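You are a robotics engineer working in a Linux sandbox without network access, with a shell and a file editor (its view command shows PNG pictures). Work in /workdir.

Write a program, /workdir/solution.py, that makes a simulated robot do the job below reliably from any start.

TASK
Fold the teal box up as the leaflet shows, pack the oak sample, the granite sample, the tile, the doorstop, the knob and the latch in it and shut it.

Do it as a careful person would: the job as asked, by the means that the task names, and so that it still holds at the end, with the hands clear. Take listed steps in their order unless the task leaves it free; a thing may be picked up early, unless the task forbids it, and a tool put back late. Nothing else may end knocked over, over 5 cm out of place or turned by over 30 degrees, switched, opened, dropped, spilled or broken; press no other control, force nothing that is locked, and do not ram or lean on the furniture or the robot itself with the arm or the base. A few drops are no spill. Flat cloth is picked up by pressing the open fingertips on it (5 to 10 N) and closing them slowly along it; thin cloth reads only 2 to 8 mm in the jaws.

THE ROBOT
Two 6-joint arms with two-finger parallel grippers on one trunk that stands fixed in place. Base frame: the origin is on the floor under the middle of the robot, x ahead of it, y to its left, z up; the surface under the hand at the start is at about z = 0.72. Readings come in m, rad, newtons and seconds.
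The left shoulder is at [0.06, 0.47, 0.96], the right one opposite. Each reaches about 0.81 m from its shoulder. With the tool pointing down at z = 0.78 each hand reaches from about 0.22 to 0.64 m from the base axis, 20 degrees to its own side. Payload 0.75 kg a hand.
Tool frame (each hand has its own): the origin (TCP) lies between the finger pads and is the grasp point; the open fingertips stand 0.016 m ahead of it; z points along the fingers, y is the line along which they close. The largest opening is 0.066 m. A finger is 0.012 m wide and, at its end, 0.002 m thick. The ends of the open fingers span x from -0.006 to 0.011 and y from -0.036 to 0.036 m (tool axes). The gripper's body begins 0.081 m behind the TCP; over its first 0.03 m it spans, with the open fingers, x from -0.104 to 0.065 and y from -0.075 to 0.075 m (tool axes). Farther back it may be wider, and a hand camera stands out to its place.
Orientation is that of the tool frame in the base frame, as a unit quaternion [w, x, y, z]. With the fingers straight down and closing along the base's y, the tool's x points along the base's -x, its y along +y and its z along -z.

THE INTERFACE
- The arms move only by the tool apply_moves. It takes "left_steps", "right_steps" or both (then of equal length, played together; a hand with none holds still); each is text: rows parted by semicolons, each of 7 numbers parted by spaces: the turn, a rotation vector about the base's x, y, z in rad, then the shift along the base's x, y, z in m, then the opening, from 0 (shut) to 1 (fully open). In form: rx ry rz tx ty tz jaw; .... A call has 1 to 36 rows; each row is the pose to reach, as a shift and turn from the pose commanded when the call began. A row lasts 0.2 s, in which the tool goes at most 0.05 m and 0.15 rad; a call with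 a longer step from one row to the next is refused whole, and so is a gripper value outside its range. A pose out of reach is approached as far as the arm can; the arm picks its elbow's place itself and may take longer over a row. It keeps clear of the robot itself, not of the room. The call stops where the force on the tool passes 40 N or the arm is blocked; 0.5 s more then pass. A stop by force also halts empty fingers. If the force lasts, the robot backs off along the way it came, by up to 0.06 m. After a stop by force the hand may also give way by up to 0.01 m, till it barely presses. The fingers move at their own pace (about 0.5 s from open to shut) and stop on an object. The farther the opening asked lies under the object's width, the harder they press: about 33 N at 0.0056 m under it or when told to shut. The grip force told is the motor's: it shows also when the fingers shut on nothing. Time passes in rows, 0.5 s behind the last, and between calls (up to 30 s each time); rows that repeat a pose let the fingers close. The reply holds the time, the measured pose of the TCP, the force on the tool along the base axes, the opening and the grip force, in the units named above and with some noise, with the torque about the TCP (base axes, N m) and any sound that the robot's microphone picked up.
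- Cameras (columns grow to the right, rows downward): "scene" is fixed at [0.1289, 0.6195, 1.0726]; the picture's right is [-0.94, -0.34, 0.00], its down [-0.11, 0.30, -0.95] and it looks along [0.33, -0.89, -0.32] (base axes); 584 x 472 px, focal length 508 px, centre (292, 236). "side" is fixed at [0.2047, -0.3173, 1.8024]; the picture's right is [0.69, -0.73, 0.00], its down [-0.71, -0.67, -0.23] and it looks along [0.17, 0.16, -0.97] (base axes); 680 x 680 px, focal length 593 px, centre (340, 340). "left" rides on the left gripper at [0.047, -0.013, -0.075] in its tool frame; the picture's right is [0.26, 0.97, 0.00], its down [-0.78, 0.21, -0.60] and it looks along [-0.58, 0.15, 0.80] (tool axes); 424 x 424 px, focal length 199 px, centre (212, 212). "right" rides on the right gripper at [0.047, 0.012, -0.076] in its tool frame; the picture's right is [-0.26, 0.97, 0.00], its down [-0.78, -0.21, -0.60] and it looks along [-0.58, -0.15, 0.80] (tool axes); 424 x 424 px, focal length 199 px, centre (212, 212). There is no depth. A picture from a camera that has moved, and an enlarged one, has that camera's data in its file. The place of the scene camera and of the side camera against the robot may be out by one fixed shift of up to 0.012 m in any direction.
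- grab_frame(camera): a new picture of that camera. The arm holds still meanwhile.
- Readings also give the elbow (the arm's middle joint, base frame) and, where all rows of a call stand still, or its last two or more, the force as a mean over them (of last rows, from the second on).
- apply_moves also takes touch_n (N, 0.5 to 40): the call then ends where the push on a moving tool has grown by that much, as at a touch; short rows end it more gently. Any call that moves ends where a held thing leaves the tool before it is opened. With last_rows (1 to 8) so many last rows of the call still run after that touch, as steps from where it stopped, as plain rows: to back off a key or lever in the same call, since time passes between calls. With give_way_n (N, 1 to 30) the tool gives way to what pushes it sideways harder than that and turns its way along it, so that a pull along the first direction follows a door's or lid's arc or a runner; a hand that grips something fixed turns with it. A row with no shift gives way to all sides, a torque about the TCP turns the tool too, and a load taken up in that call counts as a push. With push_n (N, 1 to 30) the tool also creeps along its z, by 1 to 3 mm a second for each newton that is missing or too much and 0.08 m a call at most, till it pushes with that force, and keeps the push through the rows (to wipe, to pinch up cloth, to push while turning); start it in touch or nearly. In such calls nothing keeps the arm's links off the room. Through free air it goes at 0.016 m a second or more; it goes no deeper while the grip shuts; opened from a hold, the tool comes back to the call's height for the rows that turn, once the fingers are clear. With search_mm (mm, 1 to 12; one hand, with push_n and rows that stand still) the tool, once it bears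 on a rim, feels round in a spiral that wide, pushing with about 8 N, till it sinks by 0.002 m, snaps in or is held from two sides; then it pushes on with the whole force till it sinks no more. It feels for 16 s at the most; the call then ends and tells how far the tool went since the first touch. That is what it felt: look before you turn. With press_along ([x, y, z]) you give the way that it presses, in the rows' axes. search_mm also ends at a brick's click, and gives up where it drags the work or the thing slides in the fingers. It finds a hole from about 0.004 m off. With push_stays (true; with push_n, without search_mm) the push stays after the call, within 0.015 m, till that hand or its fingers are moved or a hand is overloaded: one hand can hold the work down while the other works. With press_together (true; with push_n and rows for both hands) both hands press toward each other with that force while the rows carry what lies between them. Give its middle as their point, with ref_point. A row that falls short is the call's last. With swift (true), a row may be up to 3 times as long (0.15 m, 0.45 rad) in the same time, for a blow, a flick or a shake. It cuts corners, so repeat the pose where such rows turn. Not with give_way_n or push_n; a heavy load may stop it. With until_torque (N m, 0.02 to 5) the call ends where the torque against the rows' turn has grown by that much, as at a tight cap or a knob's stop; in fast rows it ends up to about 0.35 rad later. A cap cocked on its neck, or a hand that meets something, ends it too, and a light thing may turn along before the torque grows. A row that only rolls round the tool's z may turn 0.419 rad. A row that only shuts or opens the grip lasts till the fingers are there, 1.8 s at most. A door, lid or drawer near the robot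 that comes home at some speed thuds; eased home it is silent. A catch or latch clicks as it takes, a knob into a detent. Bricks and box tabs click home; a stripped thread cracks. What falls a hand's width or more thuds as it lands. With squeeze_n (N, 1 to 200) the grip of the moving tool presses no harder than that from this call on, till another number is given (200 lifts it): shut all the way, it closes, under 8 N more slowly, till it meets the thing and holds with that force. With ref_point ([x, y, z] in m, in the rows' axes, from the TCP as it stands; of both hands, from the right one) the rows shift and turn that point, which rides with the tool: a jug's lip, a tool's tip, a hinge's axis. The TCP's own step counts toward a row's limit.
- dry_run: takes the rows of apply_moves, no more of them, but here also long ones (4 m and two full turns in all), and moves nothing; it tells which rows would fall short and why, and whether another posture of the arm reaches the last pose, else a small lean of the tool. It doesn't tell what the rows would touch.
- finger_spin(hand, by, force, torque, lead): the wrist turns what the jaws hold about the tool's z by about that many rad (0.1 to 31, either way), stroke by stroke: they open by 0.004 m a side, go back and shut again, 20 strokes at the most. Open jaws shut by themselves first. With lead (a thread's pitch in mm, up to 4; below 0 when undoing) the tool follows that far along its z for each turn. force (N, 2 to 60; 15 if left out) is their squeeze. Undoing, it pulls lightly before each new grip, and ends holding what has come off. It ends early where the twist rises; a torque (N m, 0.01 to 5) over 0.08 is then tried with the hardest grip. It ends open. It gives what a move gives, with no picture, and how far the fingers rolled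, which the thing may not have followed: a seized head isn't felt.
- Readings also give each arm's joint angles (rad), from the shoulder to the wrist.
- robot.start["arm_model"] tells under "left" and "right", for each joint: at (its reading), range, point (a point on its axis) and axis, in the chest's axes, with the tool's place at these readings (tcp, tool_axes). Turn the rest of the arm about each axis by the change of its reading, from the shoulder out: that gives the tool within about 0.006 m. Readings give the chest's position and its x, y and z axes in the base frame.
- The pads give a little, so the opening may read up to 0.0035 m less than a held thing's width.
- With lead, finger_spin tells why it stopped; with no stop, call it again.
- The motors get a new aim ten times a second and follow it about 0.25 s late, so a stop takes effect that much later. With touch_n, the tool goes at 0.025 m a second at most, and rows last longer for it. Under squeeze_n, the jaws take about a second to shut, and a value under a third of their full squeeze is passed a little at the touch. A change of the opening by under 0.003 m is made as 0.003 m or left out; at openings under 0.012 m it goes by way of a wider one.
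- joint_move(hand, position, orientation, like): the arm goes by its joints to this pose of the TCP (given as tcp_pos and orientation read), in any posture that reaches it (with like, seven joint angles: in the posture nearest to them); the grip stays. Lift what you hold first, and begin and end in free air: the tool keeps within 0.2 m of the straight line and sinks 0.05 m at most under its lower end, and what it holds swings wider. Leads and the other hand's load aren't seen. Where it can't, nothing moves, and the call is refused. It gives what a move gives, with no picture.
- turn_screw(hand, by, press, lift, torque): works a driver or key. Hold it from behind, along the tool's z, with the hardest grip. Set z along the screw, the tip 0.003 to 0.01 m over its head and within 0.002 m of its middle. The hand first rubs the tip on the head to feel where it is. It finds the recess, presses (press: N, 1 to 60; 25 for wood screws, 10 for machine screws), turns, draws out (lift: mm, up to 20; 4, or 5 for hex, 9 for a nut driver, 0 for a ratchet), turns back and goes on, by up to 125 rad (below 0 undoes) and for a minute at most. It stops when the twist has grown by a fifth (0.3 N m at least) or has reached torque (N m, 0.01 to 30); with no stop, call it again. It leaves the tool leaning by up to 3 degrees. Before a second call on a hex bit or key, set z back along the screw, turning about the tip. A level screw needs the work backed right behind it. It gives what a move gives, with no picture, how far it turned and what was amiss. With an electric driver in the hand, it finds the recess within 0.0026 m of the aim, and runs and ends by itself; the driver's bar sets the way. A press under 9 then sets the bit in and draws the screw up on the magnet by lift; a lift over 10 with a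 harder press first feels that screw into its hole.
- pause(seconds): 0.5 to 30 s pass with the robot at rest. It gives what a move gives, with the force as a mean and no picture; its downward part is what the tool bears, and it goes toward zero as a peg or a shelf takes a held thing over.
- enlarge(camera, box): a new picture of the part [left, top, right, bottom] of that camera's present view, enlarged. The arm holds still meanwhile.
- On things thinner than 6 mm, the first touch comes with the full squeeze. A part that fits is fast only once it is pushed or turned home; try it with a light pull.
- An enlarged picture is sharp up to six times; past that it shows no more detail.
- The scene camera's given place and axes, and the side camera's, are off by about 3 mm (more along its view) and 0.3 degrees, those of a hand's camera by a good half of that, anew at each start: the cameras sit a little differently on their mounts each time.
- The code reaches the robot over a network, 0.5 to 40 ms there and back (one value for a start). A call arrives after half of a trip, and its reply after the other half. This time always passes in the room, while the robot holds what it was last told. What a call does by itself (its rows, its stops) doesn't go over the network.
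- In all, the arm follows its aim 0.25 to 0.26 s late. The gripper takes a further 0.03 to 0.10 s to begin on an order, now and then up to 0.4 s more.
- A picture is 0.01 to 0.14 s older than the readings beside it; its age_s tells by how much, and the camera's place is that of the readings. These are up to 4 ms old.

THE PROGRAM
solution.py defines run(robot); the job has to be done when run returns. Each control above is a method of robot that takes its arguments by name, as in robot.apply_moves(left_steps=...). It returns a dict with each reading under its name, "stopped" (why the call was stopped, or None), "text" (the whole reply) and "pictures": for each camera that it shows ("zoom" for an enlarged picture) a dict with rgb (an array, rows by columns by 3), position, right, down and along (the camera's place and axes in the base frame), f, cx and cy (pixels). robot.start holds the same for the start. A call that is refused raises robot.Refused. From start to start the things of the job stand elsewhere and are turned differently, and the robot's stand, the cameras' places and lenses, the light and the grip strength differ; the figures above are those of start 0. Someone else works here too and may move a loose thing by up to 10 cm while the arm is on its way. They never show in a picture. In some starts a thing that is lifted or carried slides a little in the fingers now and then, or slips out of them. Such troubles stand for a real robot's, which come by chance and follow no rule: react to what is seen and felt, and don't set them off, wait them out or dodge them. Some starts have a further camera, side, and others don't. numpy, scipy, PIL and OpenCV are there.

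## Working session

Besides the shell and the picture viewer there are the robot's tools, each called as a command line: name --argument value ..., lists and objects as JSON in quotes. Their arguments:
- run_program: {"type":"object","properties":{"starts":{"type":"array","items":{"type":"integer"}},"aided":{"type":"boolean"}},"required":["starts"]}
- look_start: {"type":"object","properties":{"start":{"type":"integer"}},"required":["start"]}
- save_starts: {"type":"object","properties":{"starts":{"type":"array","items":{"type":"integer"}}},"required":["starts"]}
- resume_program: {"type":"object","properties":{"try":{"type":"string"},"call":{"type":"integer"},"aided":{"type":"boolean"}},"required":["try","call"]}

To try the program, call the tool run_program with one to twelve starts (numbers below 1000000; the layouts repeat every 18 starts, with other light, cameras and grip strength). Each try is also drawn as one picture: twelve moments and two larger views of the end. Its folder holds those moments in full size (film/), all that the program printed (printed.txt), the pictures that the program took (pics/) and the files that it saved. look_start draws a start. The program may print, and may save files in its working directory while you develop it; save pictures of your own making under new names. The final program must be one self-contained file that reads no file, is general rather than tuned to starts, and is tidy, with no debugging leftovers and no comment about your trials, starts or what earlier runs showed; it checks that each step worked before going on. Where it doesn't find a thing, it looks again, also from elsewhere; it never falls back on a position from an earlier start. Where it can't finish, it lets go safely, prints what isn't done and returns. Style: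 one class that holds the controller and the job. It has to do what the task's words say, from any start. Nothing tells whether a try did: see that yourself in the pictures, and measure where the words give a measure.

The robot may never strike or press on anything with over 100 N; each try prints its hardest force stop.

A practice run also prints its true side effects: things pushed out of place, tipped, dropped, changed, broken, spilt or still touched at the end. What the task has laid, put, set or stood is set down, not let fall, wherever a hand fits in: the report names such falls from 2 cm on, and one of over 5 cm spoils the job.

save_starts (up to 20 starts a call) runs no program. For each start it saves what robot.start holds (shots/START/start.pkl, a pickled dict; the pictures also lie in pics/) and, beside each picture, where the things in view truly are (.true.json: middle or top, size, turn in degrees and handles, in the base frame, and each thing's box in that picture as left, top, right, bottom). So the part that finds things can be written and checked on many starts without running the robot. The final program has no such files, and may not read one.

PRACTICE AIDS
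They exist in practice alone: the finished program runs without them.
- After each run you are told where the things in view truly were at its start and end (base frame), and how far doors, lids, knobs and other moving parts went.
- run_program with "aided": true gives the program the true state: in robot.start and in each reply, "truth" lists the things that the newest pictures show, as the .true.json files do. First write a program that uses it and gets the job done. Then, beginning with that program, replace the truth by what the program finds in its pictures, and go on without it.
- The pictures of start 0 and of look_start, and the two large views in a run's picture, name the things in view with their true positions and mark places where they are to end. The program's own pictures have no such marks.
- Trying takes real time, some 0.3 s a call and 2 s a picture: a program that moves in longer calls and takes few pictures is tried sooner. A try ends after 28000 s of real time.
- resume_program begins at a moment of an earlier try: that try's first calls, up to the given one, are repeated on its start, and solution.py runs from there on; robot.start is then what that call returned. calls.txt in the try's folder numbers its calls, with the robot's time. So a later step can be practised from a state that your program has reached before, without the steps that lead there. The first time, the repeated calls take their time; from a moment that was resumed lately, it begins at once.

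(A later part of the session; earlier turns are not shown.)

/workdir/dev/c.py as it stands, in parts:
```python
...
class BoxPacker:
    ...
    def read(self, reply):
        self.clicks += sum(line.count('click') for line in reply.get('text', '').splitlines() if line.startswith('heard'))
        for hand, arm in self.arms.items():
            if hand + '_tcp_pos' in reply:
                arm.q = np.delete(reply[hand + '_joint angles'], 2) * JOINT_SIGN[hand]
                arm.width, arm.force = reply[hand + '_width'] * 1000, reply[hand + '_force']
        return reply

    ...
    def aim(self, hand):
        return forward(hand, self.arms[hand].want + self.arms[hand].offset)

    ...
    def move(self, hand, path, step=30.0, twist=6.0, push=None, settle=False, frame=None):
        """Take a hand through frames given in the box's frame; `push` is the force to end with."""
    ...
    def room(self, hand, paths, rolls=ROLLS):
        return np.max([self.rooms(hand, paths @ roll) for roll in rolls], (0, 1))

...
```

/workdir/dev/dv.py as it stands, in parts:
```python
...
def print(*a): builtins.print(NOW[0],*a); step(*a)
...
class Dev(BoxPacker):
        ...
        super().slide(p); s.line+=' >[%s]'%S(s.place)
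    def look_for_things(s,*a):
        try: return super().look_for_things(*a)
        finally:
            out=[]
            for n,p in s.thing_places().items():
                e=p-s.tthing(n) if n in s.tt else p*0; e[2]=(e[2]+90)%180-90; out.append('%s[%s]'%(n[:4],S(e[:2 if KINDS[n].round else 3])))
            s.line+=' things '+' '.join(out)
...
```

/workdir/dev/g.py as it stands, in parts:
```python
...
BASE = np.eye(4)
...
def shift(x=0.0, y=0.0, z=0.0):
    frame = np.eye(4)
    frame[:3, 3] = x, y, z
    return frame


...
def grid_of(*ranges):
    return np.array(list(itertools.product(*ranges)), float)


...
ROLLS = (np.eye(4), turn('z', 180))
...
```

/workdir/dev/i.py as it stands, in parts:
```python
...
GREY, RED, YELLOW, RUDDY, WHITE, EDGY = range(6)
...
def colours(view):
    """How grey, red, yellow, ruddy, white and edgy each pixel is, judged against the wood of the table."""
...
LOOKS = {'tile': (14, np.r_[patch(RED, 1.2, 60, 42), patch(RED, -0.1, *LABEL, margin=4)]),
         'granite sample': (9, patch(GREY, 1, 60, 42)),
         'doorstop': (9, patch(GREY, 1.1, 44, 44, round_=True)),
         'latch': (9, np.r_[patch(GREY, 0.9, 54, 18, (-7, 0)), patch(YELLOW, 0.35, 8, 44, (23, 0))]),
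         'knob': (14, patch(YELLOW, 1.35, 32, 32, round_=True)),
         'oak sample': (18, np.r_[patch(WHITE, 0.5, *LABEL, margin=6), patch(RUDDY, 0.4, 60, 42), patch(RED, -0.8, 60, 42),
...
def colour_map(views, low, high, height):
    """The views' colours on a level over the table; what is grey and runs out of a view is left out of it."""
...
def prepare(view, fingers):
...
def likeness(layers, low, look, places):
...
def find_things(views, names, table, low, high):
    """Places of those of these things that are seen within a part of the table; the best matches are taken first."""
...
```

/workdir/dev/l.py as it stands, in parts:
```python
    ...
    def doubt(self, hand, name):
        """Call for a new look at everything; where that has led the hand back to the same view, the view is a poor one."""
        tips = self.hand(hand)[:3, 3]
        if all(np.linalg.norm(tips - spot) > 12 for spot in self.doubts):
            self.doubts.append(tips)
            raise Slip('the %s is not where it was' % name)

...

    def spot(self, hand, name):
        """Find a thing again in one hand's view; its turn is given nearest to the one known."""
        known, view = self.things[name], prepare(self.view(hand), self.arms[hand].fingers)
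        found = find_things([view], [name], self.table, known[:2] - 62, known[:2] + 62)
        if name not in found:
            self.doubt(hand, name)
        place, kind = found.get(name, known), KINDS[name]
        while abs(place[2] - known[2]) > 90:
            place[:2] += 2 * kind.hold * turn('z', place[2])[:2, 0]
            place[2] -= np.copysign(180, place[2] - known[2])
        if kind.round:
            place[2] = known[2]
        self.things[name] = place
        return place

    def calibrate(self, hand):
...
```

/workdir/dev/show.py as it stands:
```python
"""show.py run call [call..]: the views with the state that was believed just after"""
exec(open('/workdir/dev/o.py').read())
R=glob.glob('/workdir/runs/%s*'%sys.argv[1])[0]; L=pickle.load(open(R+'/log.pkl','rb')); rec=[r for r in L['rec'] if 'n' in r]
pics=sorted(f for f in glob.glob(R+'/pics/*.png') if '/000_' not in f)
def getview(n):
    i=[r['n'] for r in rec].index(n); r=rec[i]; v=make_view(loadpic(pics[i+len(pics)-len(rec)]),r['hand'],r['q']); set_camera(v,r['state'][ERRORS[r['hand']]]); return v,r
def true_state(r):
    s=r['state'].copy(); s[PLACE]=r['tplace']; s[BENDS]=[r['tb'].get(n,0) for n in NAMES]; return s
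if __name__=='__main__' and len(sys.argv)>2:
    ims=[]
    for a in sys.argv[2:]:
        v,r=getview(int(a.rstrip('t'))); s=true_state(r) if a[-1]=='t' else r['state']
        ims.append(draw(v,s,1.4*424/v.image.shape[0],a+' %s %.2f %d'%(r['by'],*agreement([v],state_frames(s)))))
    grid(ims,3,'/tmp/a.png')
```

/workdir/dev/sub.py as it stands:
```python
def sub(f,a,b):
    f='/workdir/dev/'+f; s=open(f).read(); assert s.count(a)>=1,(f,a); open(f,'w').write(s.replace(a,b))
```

resume_program --try "099_start145" --call 677 --aided true

```text
start 145: the program ran to its end; ended at 1309 s after 47 calls; force stops 0; side effects: none; picture: runs/100_start145/film.png
truly, at the start (base frame, m): teal box middle [0.466, -0.304, 0.721], turned 163.0 degrees; oak sample middle [0.311, -0.078, 0.729], turned 119.0 degrees; teal box inside top [0.465, -0.305, 0.723], turned 163.0 degrees; granite sample middle [0.558, 0.08, 0.729], turned 3.0 degrees; tile middle [0.412, 0.08, 0.729], turned -104.0 degrees; doorstop middle [0.423, -0.055, 0.731], turned -2.0 degrees; knob middle [0.254, 0.062, 0.731], turned -50.0 degrees; latch middle [0.524, -0.024, 0.73], turned 71.0 degrees; teal box right side middle [0.35, -0.268, 0.721], turned to 0.0 degrees (shut 90.0, open 0.0); teal box right back ear middle [0.313, -0.388, 0.721], turned to 0.0 degrees (shut 90.0, open 0.0); teal box back wall middle [0.429, -0.424, 0.721], turned to -0.0 degrees (shut 90.0, open 0.0); teal box right front ear middle [0.388, -0.146, 0.721], turned to -0.0 degrees (shut 90.0, open 0.0); teal box front wall middle [0.503, -0.183, 0.721], turned to -0.0 degrees (shut 90.0, open 0.0); teal box wall top middle [0.511, -0.156, 0.721], turned to -0.0 degrees (shut 90.0, open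 0.0); teal box left side middle [0.582, -0.339, 0.721], turned to 0.0 degrees (shut 90.0, open 0.0); teal box inner wall middle [0.519, -0.13, 0.721], turned to 0.0 degrees (shut 90.0, open 0.0)
truly, at the end (base frame, m): teal box middle [0.347, -0.02, 0.721], turned 180.0 degrees; oak sample middle [0.298, 0.027, 0.732], turned -92.0 degrees; teal box inside top [0.347, -0.022, 0.723], turned 180.0 degrees; granite sample middle [0.298, -0.067, 0.732], turned -90.0 degrees; tile middle [0.398, 0.022, 0.732], turned 90.0 degrees; doorstop middle [0.399, -0.081, 0.734], turned 19.0 degrees; knob middle [0.398, -0.034, 0.734], turned -50.0 degrees; latch middle [0.347, -0.03, 0.733], turned 90.0 degrees; teal box right back ear middle [0.277, -0.118, 0.746], turned to 89.9 degrees (shut 90.0, open 0.0); teal box right side middle [0.25, -0.019, 0.746], turned to 89.1 degrees (shut 90.0, open 0.0); teal box wall top middle [0.348, 0.079, 0.771], turned to 89.7 degrees (shut 90.0, open 0.0); teal box left back ear middle [0.416, -0.119, 0.746], turned to 89.8 degrees (shut 90.0, open 0.0); teal box lid middle [0.345, -0.257, 0.775], turned to -2.0 degrees (shut 90.0, open 0.0); teal box back wall middle [0.346, -0.144, 0.731], turned to 22.7 degrees (shut 90.0, open 0.0); teal box right lid wing middle [0.234, -0.259, 0.776], turned to 1.1 degrees (shut 90.0, open 0.0); teal box left side middle [0.444, -0.021, 0.746], turned to 89.1 degrees (shut 90.0, open 0.0)
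truly, parts that move: teal box right side turns from 90 (shut) to 0 (open) degrees: 0 at the start, -0.6 to 139.3 on the way, 89.1 at the end; teal box right back ear turns from 90 (shut) to 0 (open) degrees: 0 at the start, -8.7 to 152.1 on the way, 89.9 at the end; teal box back wall turns from 90 (shut) to 0 (open) degrees: -0 at the start, -1 to 24.3 on the way, 22.7 at the end; teal box right front ear turns from 90 (shut) to 0 (open) degrees: -0 at the start, -7 to 150.2 on the way, 89.6 at the end; teal box front wall turns from 90 (shut) to 0 (open) degrees: -0 at the start, -1.4 to 90.5 on the way, 89.4 at the end; teal box wall top turns from 90 (shut) to 0 (open) degrees: -0 at the start, -0.2 to 104.8 on the way, 89.7 at the end; teal box left side turns from 90 (shut) to 0 (open) degrees: 0 at the start, -0.3 to 138.8 on the way, 89.1 at the end; teal box inner wall turns from 90 (shut) to 0 (open) degrees: 0 at the start, 0 to 108.7 on the way, 89.5 at the end
677 pack did not work: the granite sample is not where it was
724 END calls 724 t 0 cpu 4 {'oak ': '-49 47 12', 'gran': '-49 -47 12', 'tile': '51 42 12', 'door': '52 -61 14', 'knob': '51 -14 14', 'latc': '0 -10 13'} front 89 back 23 lid -2 tuck 0 w+ 1 w- 1
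```

```bash
cd /workdir/dev && cut -c1-260 ../runs/100_start145/steps.txt; cat > t30.py <<'E'
import sys; args=sys.argv[1:]; sys.argv=[sys.argv[0],args[0]]
exec(open('show.py').read())
name='granite sample'; ims=[]
for r in rec:
    if r['by'] not in ('spot','look_for_things'): continue
    v,_=getview(r['n']); prepare(v,L['fingers'][r['hand']]); t=r['tt'][name]
    low=t[:2]-62; m=colour_map([v],low,t[:2]+62,9)
    if m[GREY].max()<0.1 and r['by']!='spot': continue
    sc=likeness(m,low,LOOKS[name][1],t+grid_of(range(-8,9,2),range(-8,9,2),(0,))).max(); sc2=likeness(m,low,LOOKS[name][1],t+grid_of(range(-12,13,2),range(-12,13,2),(90,))).max()
    print(r['n'],r['by'],r['hand'],round(sc,2),round(sc2,2))
    big=lambda a: cv2.resize(np.uint8(a*255),(300,300))[...,None].repeat(3,2)
    ims.append(np.vstack([cv2.resize(np.uint8(v.image)[...,::-1],(300,300)),big(v.colours[GREY]*0.7+0.3*v.known),big(m[GREY])]))
cv2.imwrite('/tmp/a.png',np.hstack(ims[:5]))
E
python3 t30.py 100_start145
```

```text
pack did not work: the granite sample is not where it was
677 pack  (688 err[0 0 -1] rim 81/90 inner 98/90 a[0.98 0.98]) things gran[-7 4 87] knob[1 0] tile[-2 -1 2] door[0 -1] latc[1 1 0] oak [0 0 1] | 
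693 pack  gran:l[2 -9 0] | 
697 pack  gran:l[7 -4 -1] w41.4 (724 err[0 0 -1] rim 81/90 inner 98/90 a[0.99 0.99]) | 
END calls 724 t 0 cpu 4 {'oak ': '-49 47 12', 'gran': '-49 -47 12', 'tile': '51 42 12', 'door': '52 -61 14', 'knob': '51 -14 14', 'latc': '0 -10 13'} front 89 back 23 lid -2 tuck 0 w+ 1 w- 1
681 spot left 0.0 0.0
691 look_for_things right 0.63 0.65
693 look_for_things right 0.69 0.69
697 spot left 0.87 0.63
701 spot left 0.86 0.6
```

View /tmp/a.png

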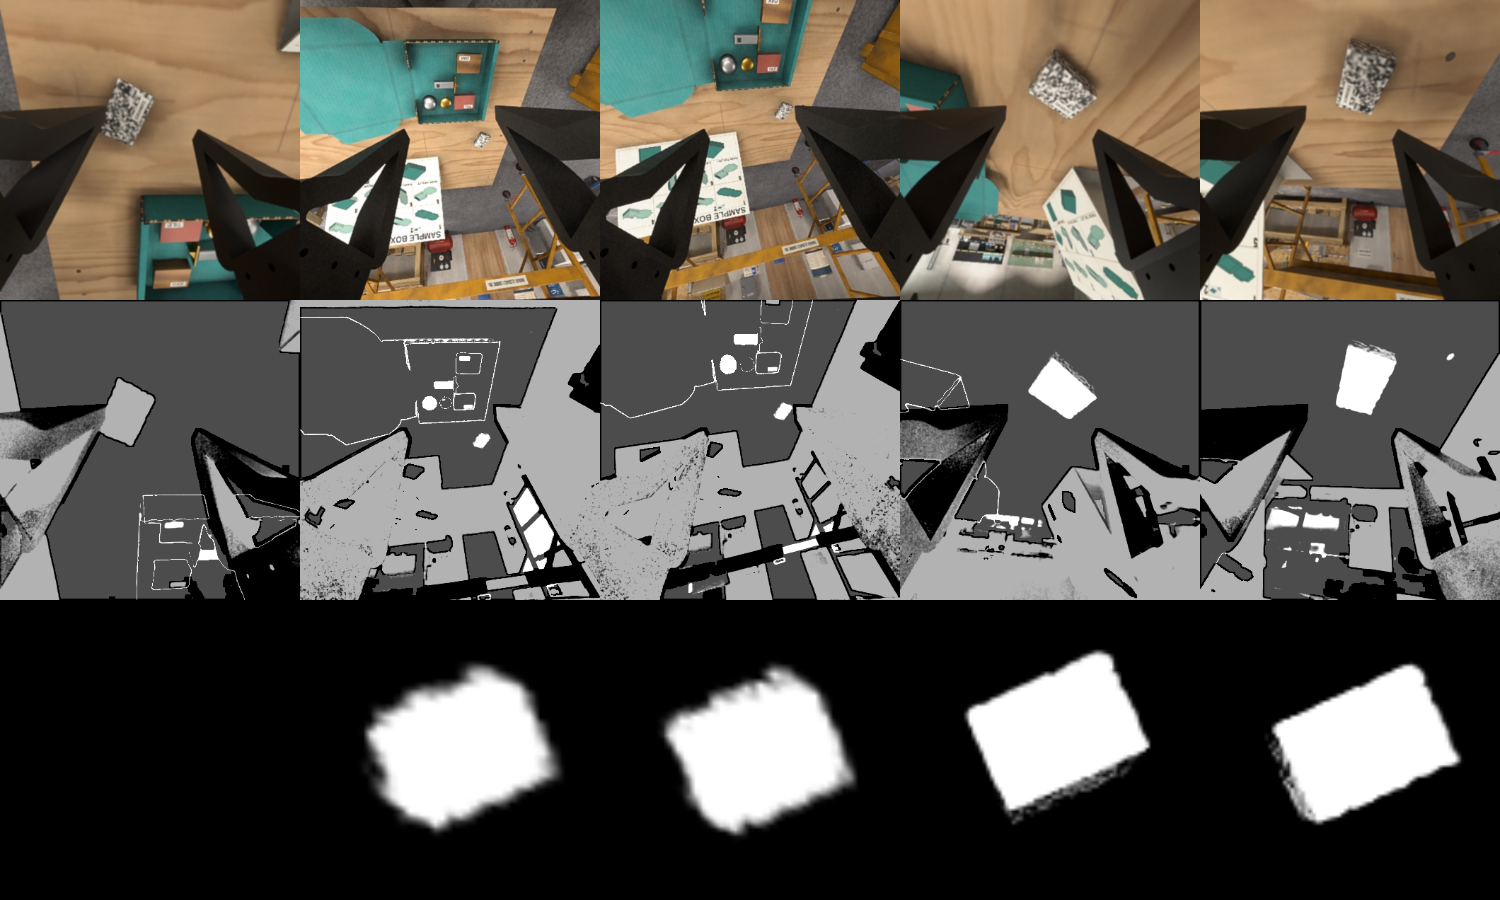

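```bash
cd /workdir/dev && python3 - <<'E'
from sub import sub
sub('l.py','''    def spot(self, hand, name):
        """Find a thing again in one hand's view; its turn is given nearest to the one known."""
        known, view = self.things[name], prepare(self.view(hand), self.arms[hand].fingers)
        found = find_things([view], [name], self.table, known[:2] - 62, known[:2] + 62)
        if name not in found:
            self.doubt(hand, name)
''','''    def spot(self, hand, name):
        """Find a thing again in one hand's view; its turn is given nearest to the one known."""
        def seek():
            view = prepare(self.view(hand), self.arms[hand].fingers)
            return find_things([view], [name], self.table, known[:2] - 62, known[:2] + 62)

        known, near = self.things[name], self.aim(hand)
        found, farther = seek(), shift(z=25) @ near @ shift(-25, 0, -35)
        if not found and self.room(hand, farther[None], ROLLS[:1]) > 0:  # a finger may hide a part of it
            self.move(hand, farther, frame=BASE)
            found = seek()
            self.move(hand, near, frame=BASE)
        if not found:
            self.doubt(hand, name)
''')
E
p(){ echo "#### $1 $2"; awk -v n="$2" '/^== /{f=($2==n)} f' ../runs/$1/full.txt | grep -B${3:-5} -A3 "did not work" | cut -c1-150; }; p 099_start143 337; p 096_start135 288; p 099_start145 158; p 099_start145 336 7; ./mk dev "bend_wing" 099_start145 677
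```

```text
#### 099_start143 337
== 337 curl_rim 
   340 glance by[1.1 0.2 0.3] err[-1.6 -0.3 0.6] fe- 90/88 front 56/38 rim 32/54 be+ 94/91
    341 r move w25.8 e[1 0 -0] F[0 0 2] box[2 0 -1 0] 
curl rim did not work: the box is not where it was
    343 r move w25.8 e[1 1 1] F[0 0 -4] box[2 0 0 0] 
   347 survey at[423 -352 8] by[-1 0 -0] err[-2.8 -0.8 -0.5] agree[0.98 0.97] be+ 94/91
337 curl_rim  | 
#### 096_start135 288
    297 r jaws 22 w21.8 e[0 -1 -0] F[-1 0 1] box[3 -1 1 0] 
    298 r move w21.8 e[0 1 -1] F[0 0 -2] box[3 -1 1 0] 
   302 survey at[417 -321 16] by[-3 -1 -0] err[-5.8 -1.4 -1.1] agree[0.95 0.95] front 37/42
   305 glance by[0.7 1.6 0.2] err[-5.1 0.2 -0.9] front 37/42
    307 r move w26.0 e[0 0 0] F[4 3 -4] box[5 -27 1 0] 
curl rim did not work: the box is not where it was
    309 r move w26.0 e[-3 3 -4] F[-6 -6 2] box[5 -27 1 0] 
   314 survey at[424 -344 16] by[6 -24 0] err[-5.9 0.4 -0.8] agree[0.94 0.96] 
288 curl_rim  w1.8 >[420 -320 16] (302 err[-6 -1 -1]  a[0.95 0.95]) (314 err[-6 0 -1]  a[0.94 0.96]) | 
#### 099_start145 158
    188 r wait w2.2 e[-1 -3 0] F[-2 -3 -2] box[-16 -3 -6 0] 
    189 r move w1.8 e[2 5 1] F[-2 2 1] box[-17 -2 -6 0] s- 88 fe- 85
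    190 r jaws 16 w15.8 e[1 3 1] F[-4 -2 1] box[-17 -2 -6 0] s- 83
    191 r move w15.8 e[-1 2 0] F[0 1 -3] box[-17 -2 -6 0] 
   195 glance by[0.0 0.0 0.0] err[14.7 8.7 5.5] fe- 89/85
turn ears did not work: the box is not where it was
    196 r move w23.8 e[1 2 -2] F[0 0 -3] box[-17 -2 -6 0] 
    197 l move w0.0 e[2 0 -1] F[1 -9 -3] box[-16 10 -6 0] 
   202 survey at[391 -316 18] by[-21 4 -5] err[-2.3 1.2 0.0] agree[0.98 0.98] fe- 88/85
#### 099_start145 336
    433 r move w1.8 e[1 1 -0] F[-1 -2 2] box[1 -1 0 3] back 2
    434 r jaws 22 w22.0 e[1 2 -0] F[-3 -4 1] box[1 0 0 4] 
    435 r move w22.0 e[-2 3 1] F[5 5 -3] box[1 0 0 4] 
   440 survey at[442 -19 7] by[2 1 -1] err[1.4 0.6 -1.1] agree[0.93 0.93] s- 79/83 front 30/35 inner -2/1
    445 r move w0.0 e[2 -1 1] F[7 4 -4] box[-1 0 1 4] 
    446 r move w0.0 e[4 1 6] F[-11 -8 19] box[0 0 1 5] back 5
   449 glance by[0.0 0.0 0.0] err[0.4 -1.4 -1.1] s- 79/83 back 0/5 front 30/35 inner -2/1
roll in did not work: the box is not where it was
    450 l move w50.0 e[-3 -1 -0] F[4 -1 -5] box[1 1 1 5] 
    452 r move w0.0 e[-1 -3 -0] F[7 3 -4] box[-4 -2 1 0] back -0
   457 survey at[438 -23 8] by[-5 -3 1] err[-1.3 -0.9 0.2] agree[0.95 0.92] rim 42/53 inner 11/1
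```

resume_program --try "099_start145" --call 677 --aided true

```text
start 145: the program ran to its end; ended at 1281 s after 36 calls; force stops 0; side effects: none; picture: runs/101_start145/film.png
truly, at the start (base frame, m): teal box middle [0.466, -0.304, 0.721], turned 163.0 degrees; oak sample middle [0.311, -0.078, 0.729], turned 119.0 degrees; teal box inside top [0.465, -0.305, 0.723], turned 163.0 degrees; granite sample middle [0.558, 0.08, 0.729], turned 3.0 degrees; tile middle [0.412, 0.08, 0.729], turned -104.0 degrees; doorstop middle [0.423, -0.055, 0.731], turned -2.0 degrees; knob middle [0.254, 0.062, 0.731], turned -50.0 degrees; latch middle [0.524, -0.024, 0.73], turned 71.0 degrees; teal box right side middle [0.35, -0.268, 0.721], turned to 0.0 degrees (shut 90.0, open 0.0); teal box right back ear middle [0.313, -0.388, 0.721], turned to 0.0 degrees (shut 90.0, open 0.0); teal box back wall middle [0.429, -0.424, 0.721], turned to -0.0 degrees (shut 90.0, open 0.0); teal box right front ear middle [0.388, -0.146, 0.721], turned to -0.0 degrees (shut 90.0, open 0.0); teal box front wall middle [0.503, -0.183, 0.721], turned to -0.0 degrees (shut 90.0, open 0.0); teal box wall top middle [0.511, -0.156, 0.721], turned to -0.0 degrees (shut 90.0, open 0.0); teal box left side middle [0.582, -0.339, 0.721], turned to 0.0 degrees (shut 90.0, open 0.0); teal box inner wall middle [0.519, -0.13, 0.721], turned to 0.0 degrees (shut 90.0, open 0.0)
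truly, at the end (base frame, m): teal box middle [0.347, -0.02, 0.721], turned 180.0 degrees; oak sample middle [0.298, 0.027, 0.732], turned -92.0 degrees; teal box inside top [0.347, -0.021, 0.723], turned 180.0 degrees; granite sample middle [0.297, -0.079, 0.732], turned -90.0 degrees; tile middle [0.398, 0.023, 0.732], turned 90.0 degrees; doorstop middle [0.399, -0.081, 0.734], turned 19.0 degrees; knob middle [0.398, -0.033, 0.734], turned -50.0 degrees; latch middle [0.347, -0.03, 0.733], turned 89.0 degrees; teal box right back ear middle [0.277, -0.118, 0.746], turned to 89.9 degrees (shut 90.0, open 0.0); teal box right side middle [0.25, -0.019, 0.746], turned to 89.1 degrees (shut 90.0, open 0.0); teal box wall top middle [0.348, 0.079, 0.771], turned to 89.7 degrees (shut 90.0, open 0.0); teal box left back ear middle [0.416, -0.118, 0.746], turned to 89.8 degrees (shut 90.0, open 0.0); teal box lid middle [0.346, -0.257, 0.775], turned to -1.9 degrees (shut 90.0, open 0.0); teal box back wall middle [0.347, -0.144, 0.731], turned to 22.7 degrees (shut 90.0, open 0.0); teal box right lid wing middle [0.235, -0.259, 0.776], turned to 1.1 degrees (shut 90.0, open 0.0); teal box left side middle [0.444, -0.02, 0.746], turned to 89.1 degrees (shut 90.0, open 0.0)
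truly, parts that move: teal box right side turns from 90 (shut) to 0 (open) degrees: 0 at the start, 0 to 89.1 on the way, 89.1 at the end; teal box right back ear turns from 90 (shut) to 0 (open) degrees: 0 at the start, 0 to 89.9 on the way, 89.9 at the end; teal box back wall turns from 90 (shut) to 0 (open) degrees: -0 at the start, -0 to 22.7 on the way, 22.7 at the end; teal box right front ear turns from 90 (shut) to 0 (open) degrees: -0 at the start, -0 to 89.6 on the way, 89.6 at the end; teal box front wall turns from 90 (shut) to 0 (open) degrees: -0 at the start, -0 to 89.4 on the way, 89.4 at the end; teal box wall top turns from 90 (shut) to 0 (open) degrees: -0 at the start, -0 to 89.7 on the way, 89.7 at the end; teal box left side turns from 90 (shut) to 0 (open) degrees: 0 at the start, 0 to 89.1 on the way, 89.1 at the end; teal box inner wall turns from 90 (shut) to 0 (open) degrees: 0 at the start, 0 to 89.5 on the way, 89.5 at the end
713 END calls 713 t 0 cpu 1 {'oak ': '-49 47 12', 'gran': '-50 -59 12', 'tile': '51 43 12', 'door': '52 -61 14', 'knob': '51 -13 14', 'latc': '0 -10 13'} front 89 back 23 lid -2 tuck 0 w+ 1 w- 1
```

```bash
cd /workdir/dev && ls && cat mk
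```

```text
c.py
cal.py
cal2.py
cal3.py
dry
dry2
dv.py
ends.py
fake.py
final_a.py
final_b.py
final_c.py
fl
g.py
i.py
j.py
l.py
last
lay.py
layouts.pkl
mk
mont.py
o.py
old
p.py
r.py
s.py
show.py
st.py
sub.py
sv.py
t1.py
t10.py
t11.py
t12.py
t13.py
t14.py
t15.py
t16.py
t17.py
t18.py
t19.py
t2.py
t20.py
t21.py
t22.py
t23.py
t3.py
t30.py
t4.py
t5.py
t6.py
t7.py
t8.py
t9.py
v.py
w.py
ws.py
x_probe.py
x_rim.py
x_slip.py
x_swing.py
x_truth.py
099 aided 143-150: 8/8, rim 86-90
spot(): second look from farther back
#!/bin/bash
# mk final | mk dev [stop-steps] [run-number call]
cd /workdir/dev; CORE="g.py v.py w.py i.py c.py l.py j.py p.py s.py"
if [ "$1" = final ]; then cat $CORE r.py > ../solution.py
else cat $CORE dv.py > ../solution.py; echo "STOP='$2'" >> ../solution.py
  if [ -n "$3" ]; then echo "STATE='$(cat $(ls -d ../runs/$3* | head -1)/state_$4.txt)'" >> ../solution.py; else echo "STATE=None" >> ../solution.py; fi
fi
python3 -m py_compile ../solution.py
```

```bash
cd /workdir/dev && time ./dry
```

```text
real	1m47.450s
user	3m12.414s
sys	0m15.564s
```

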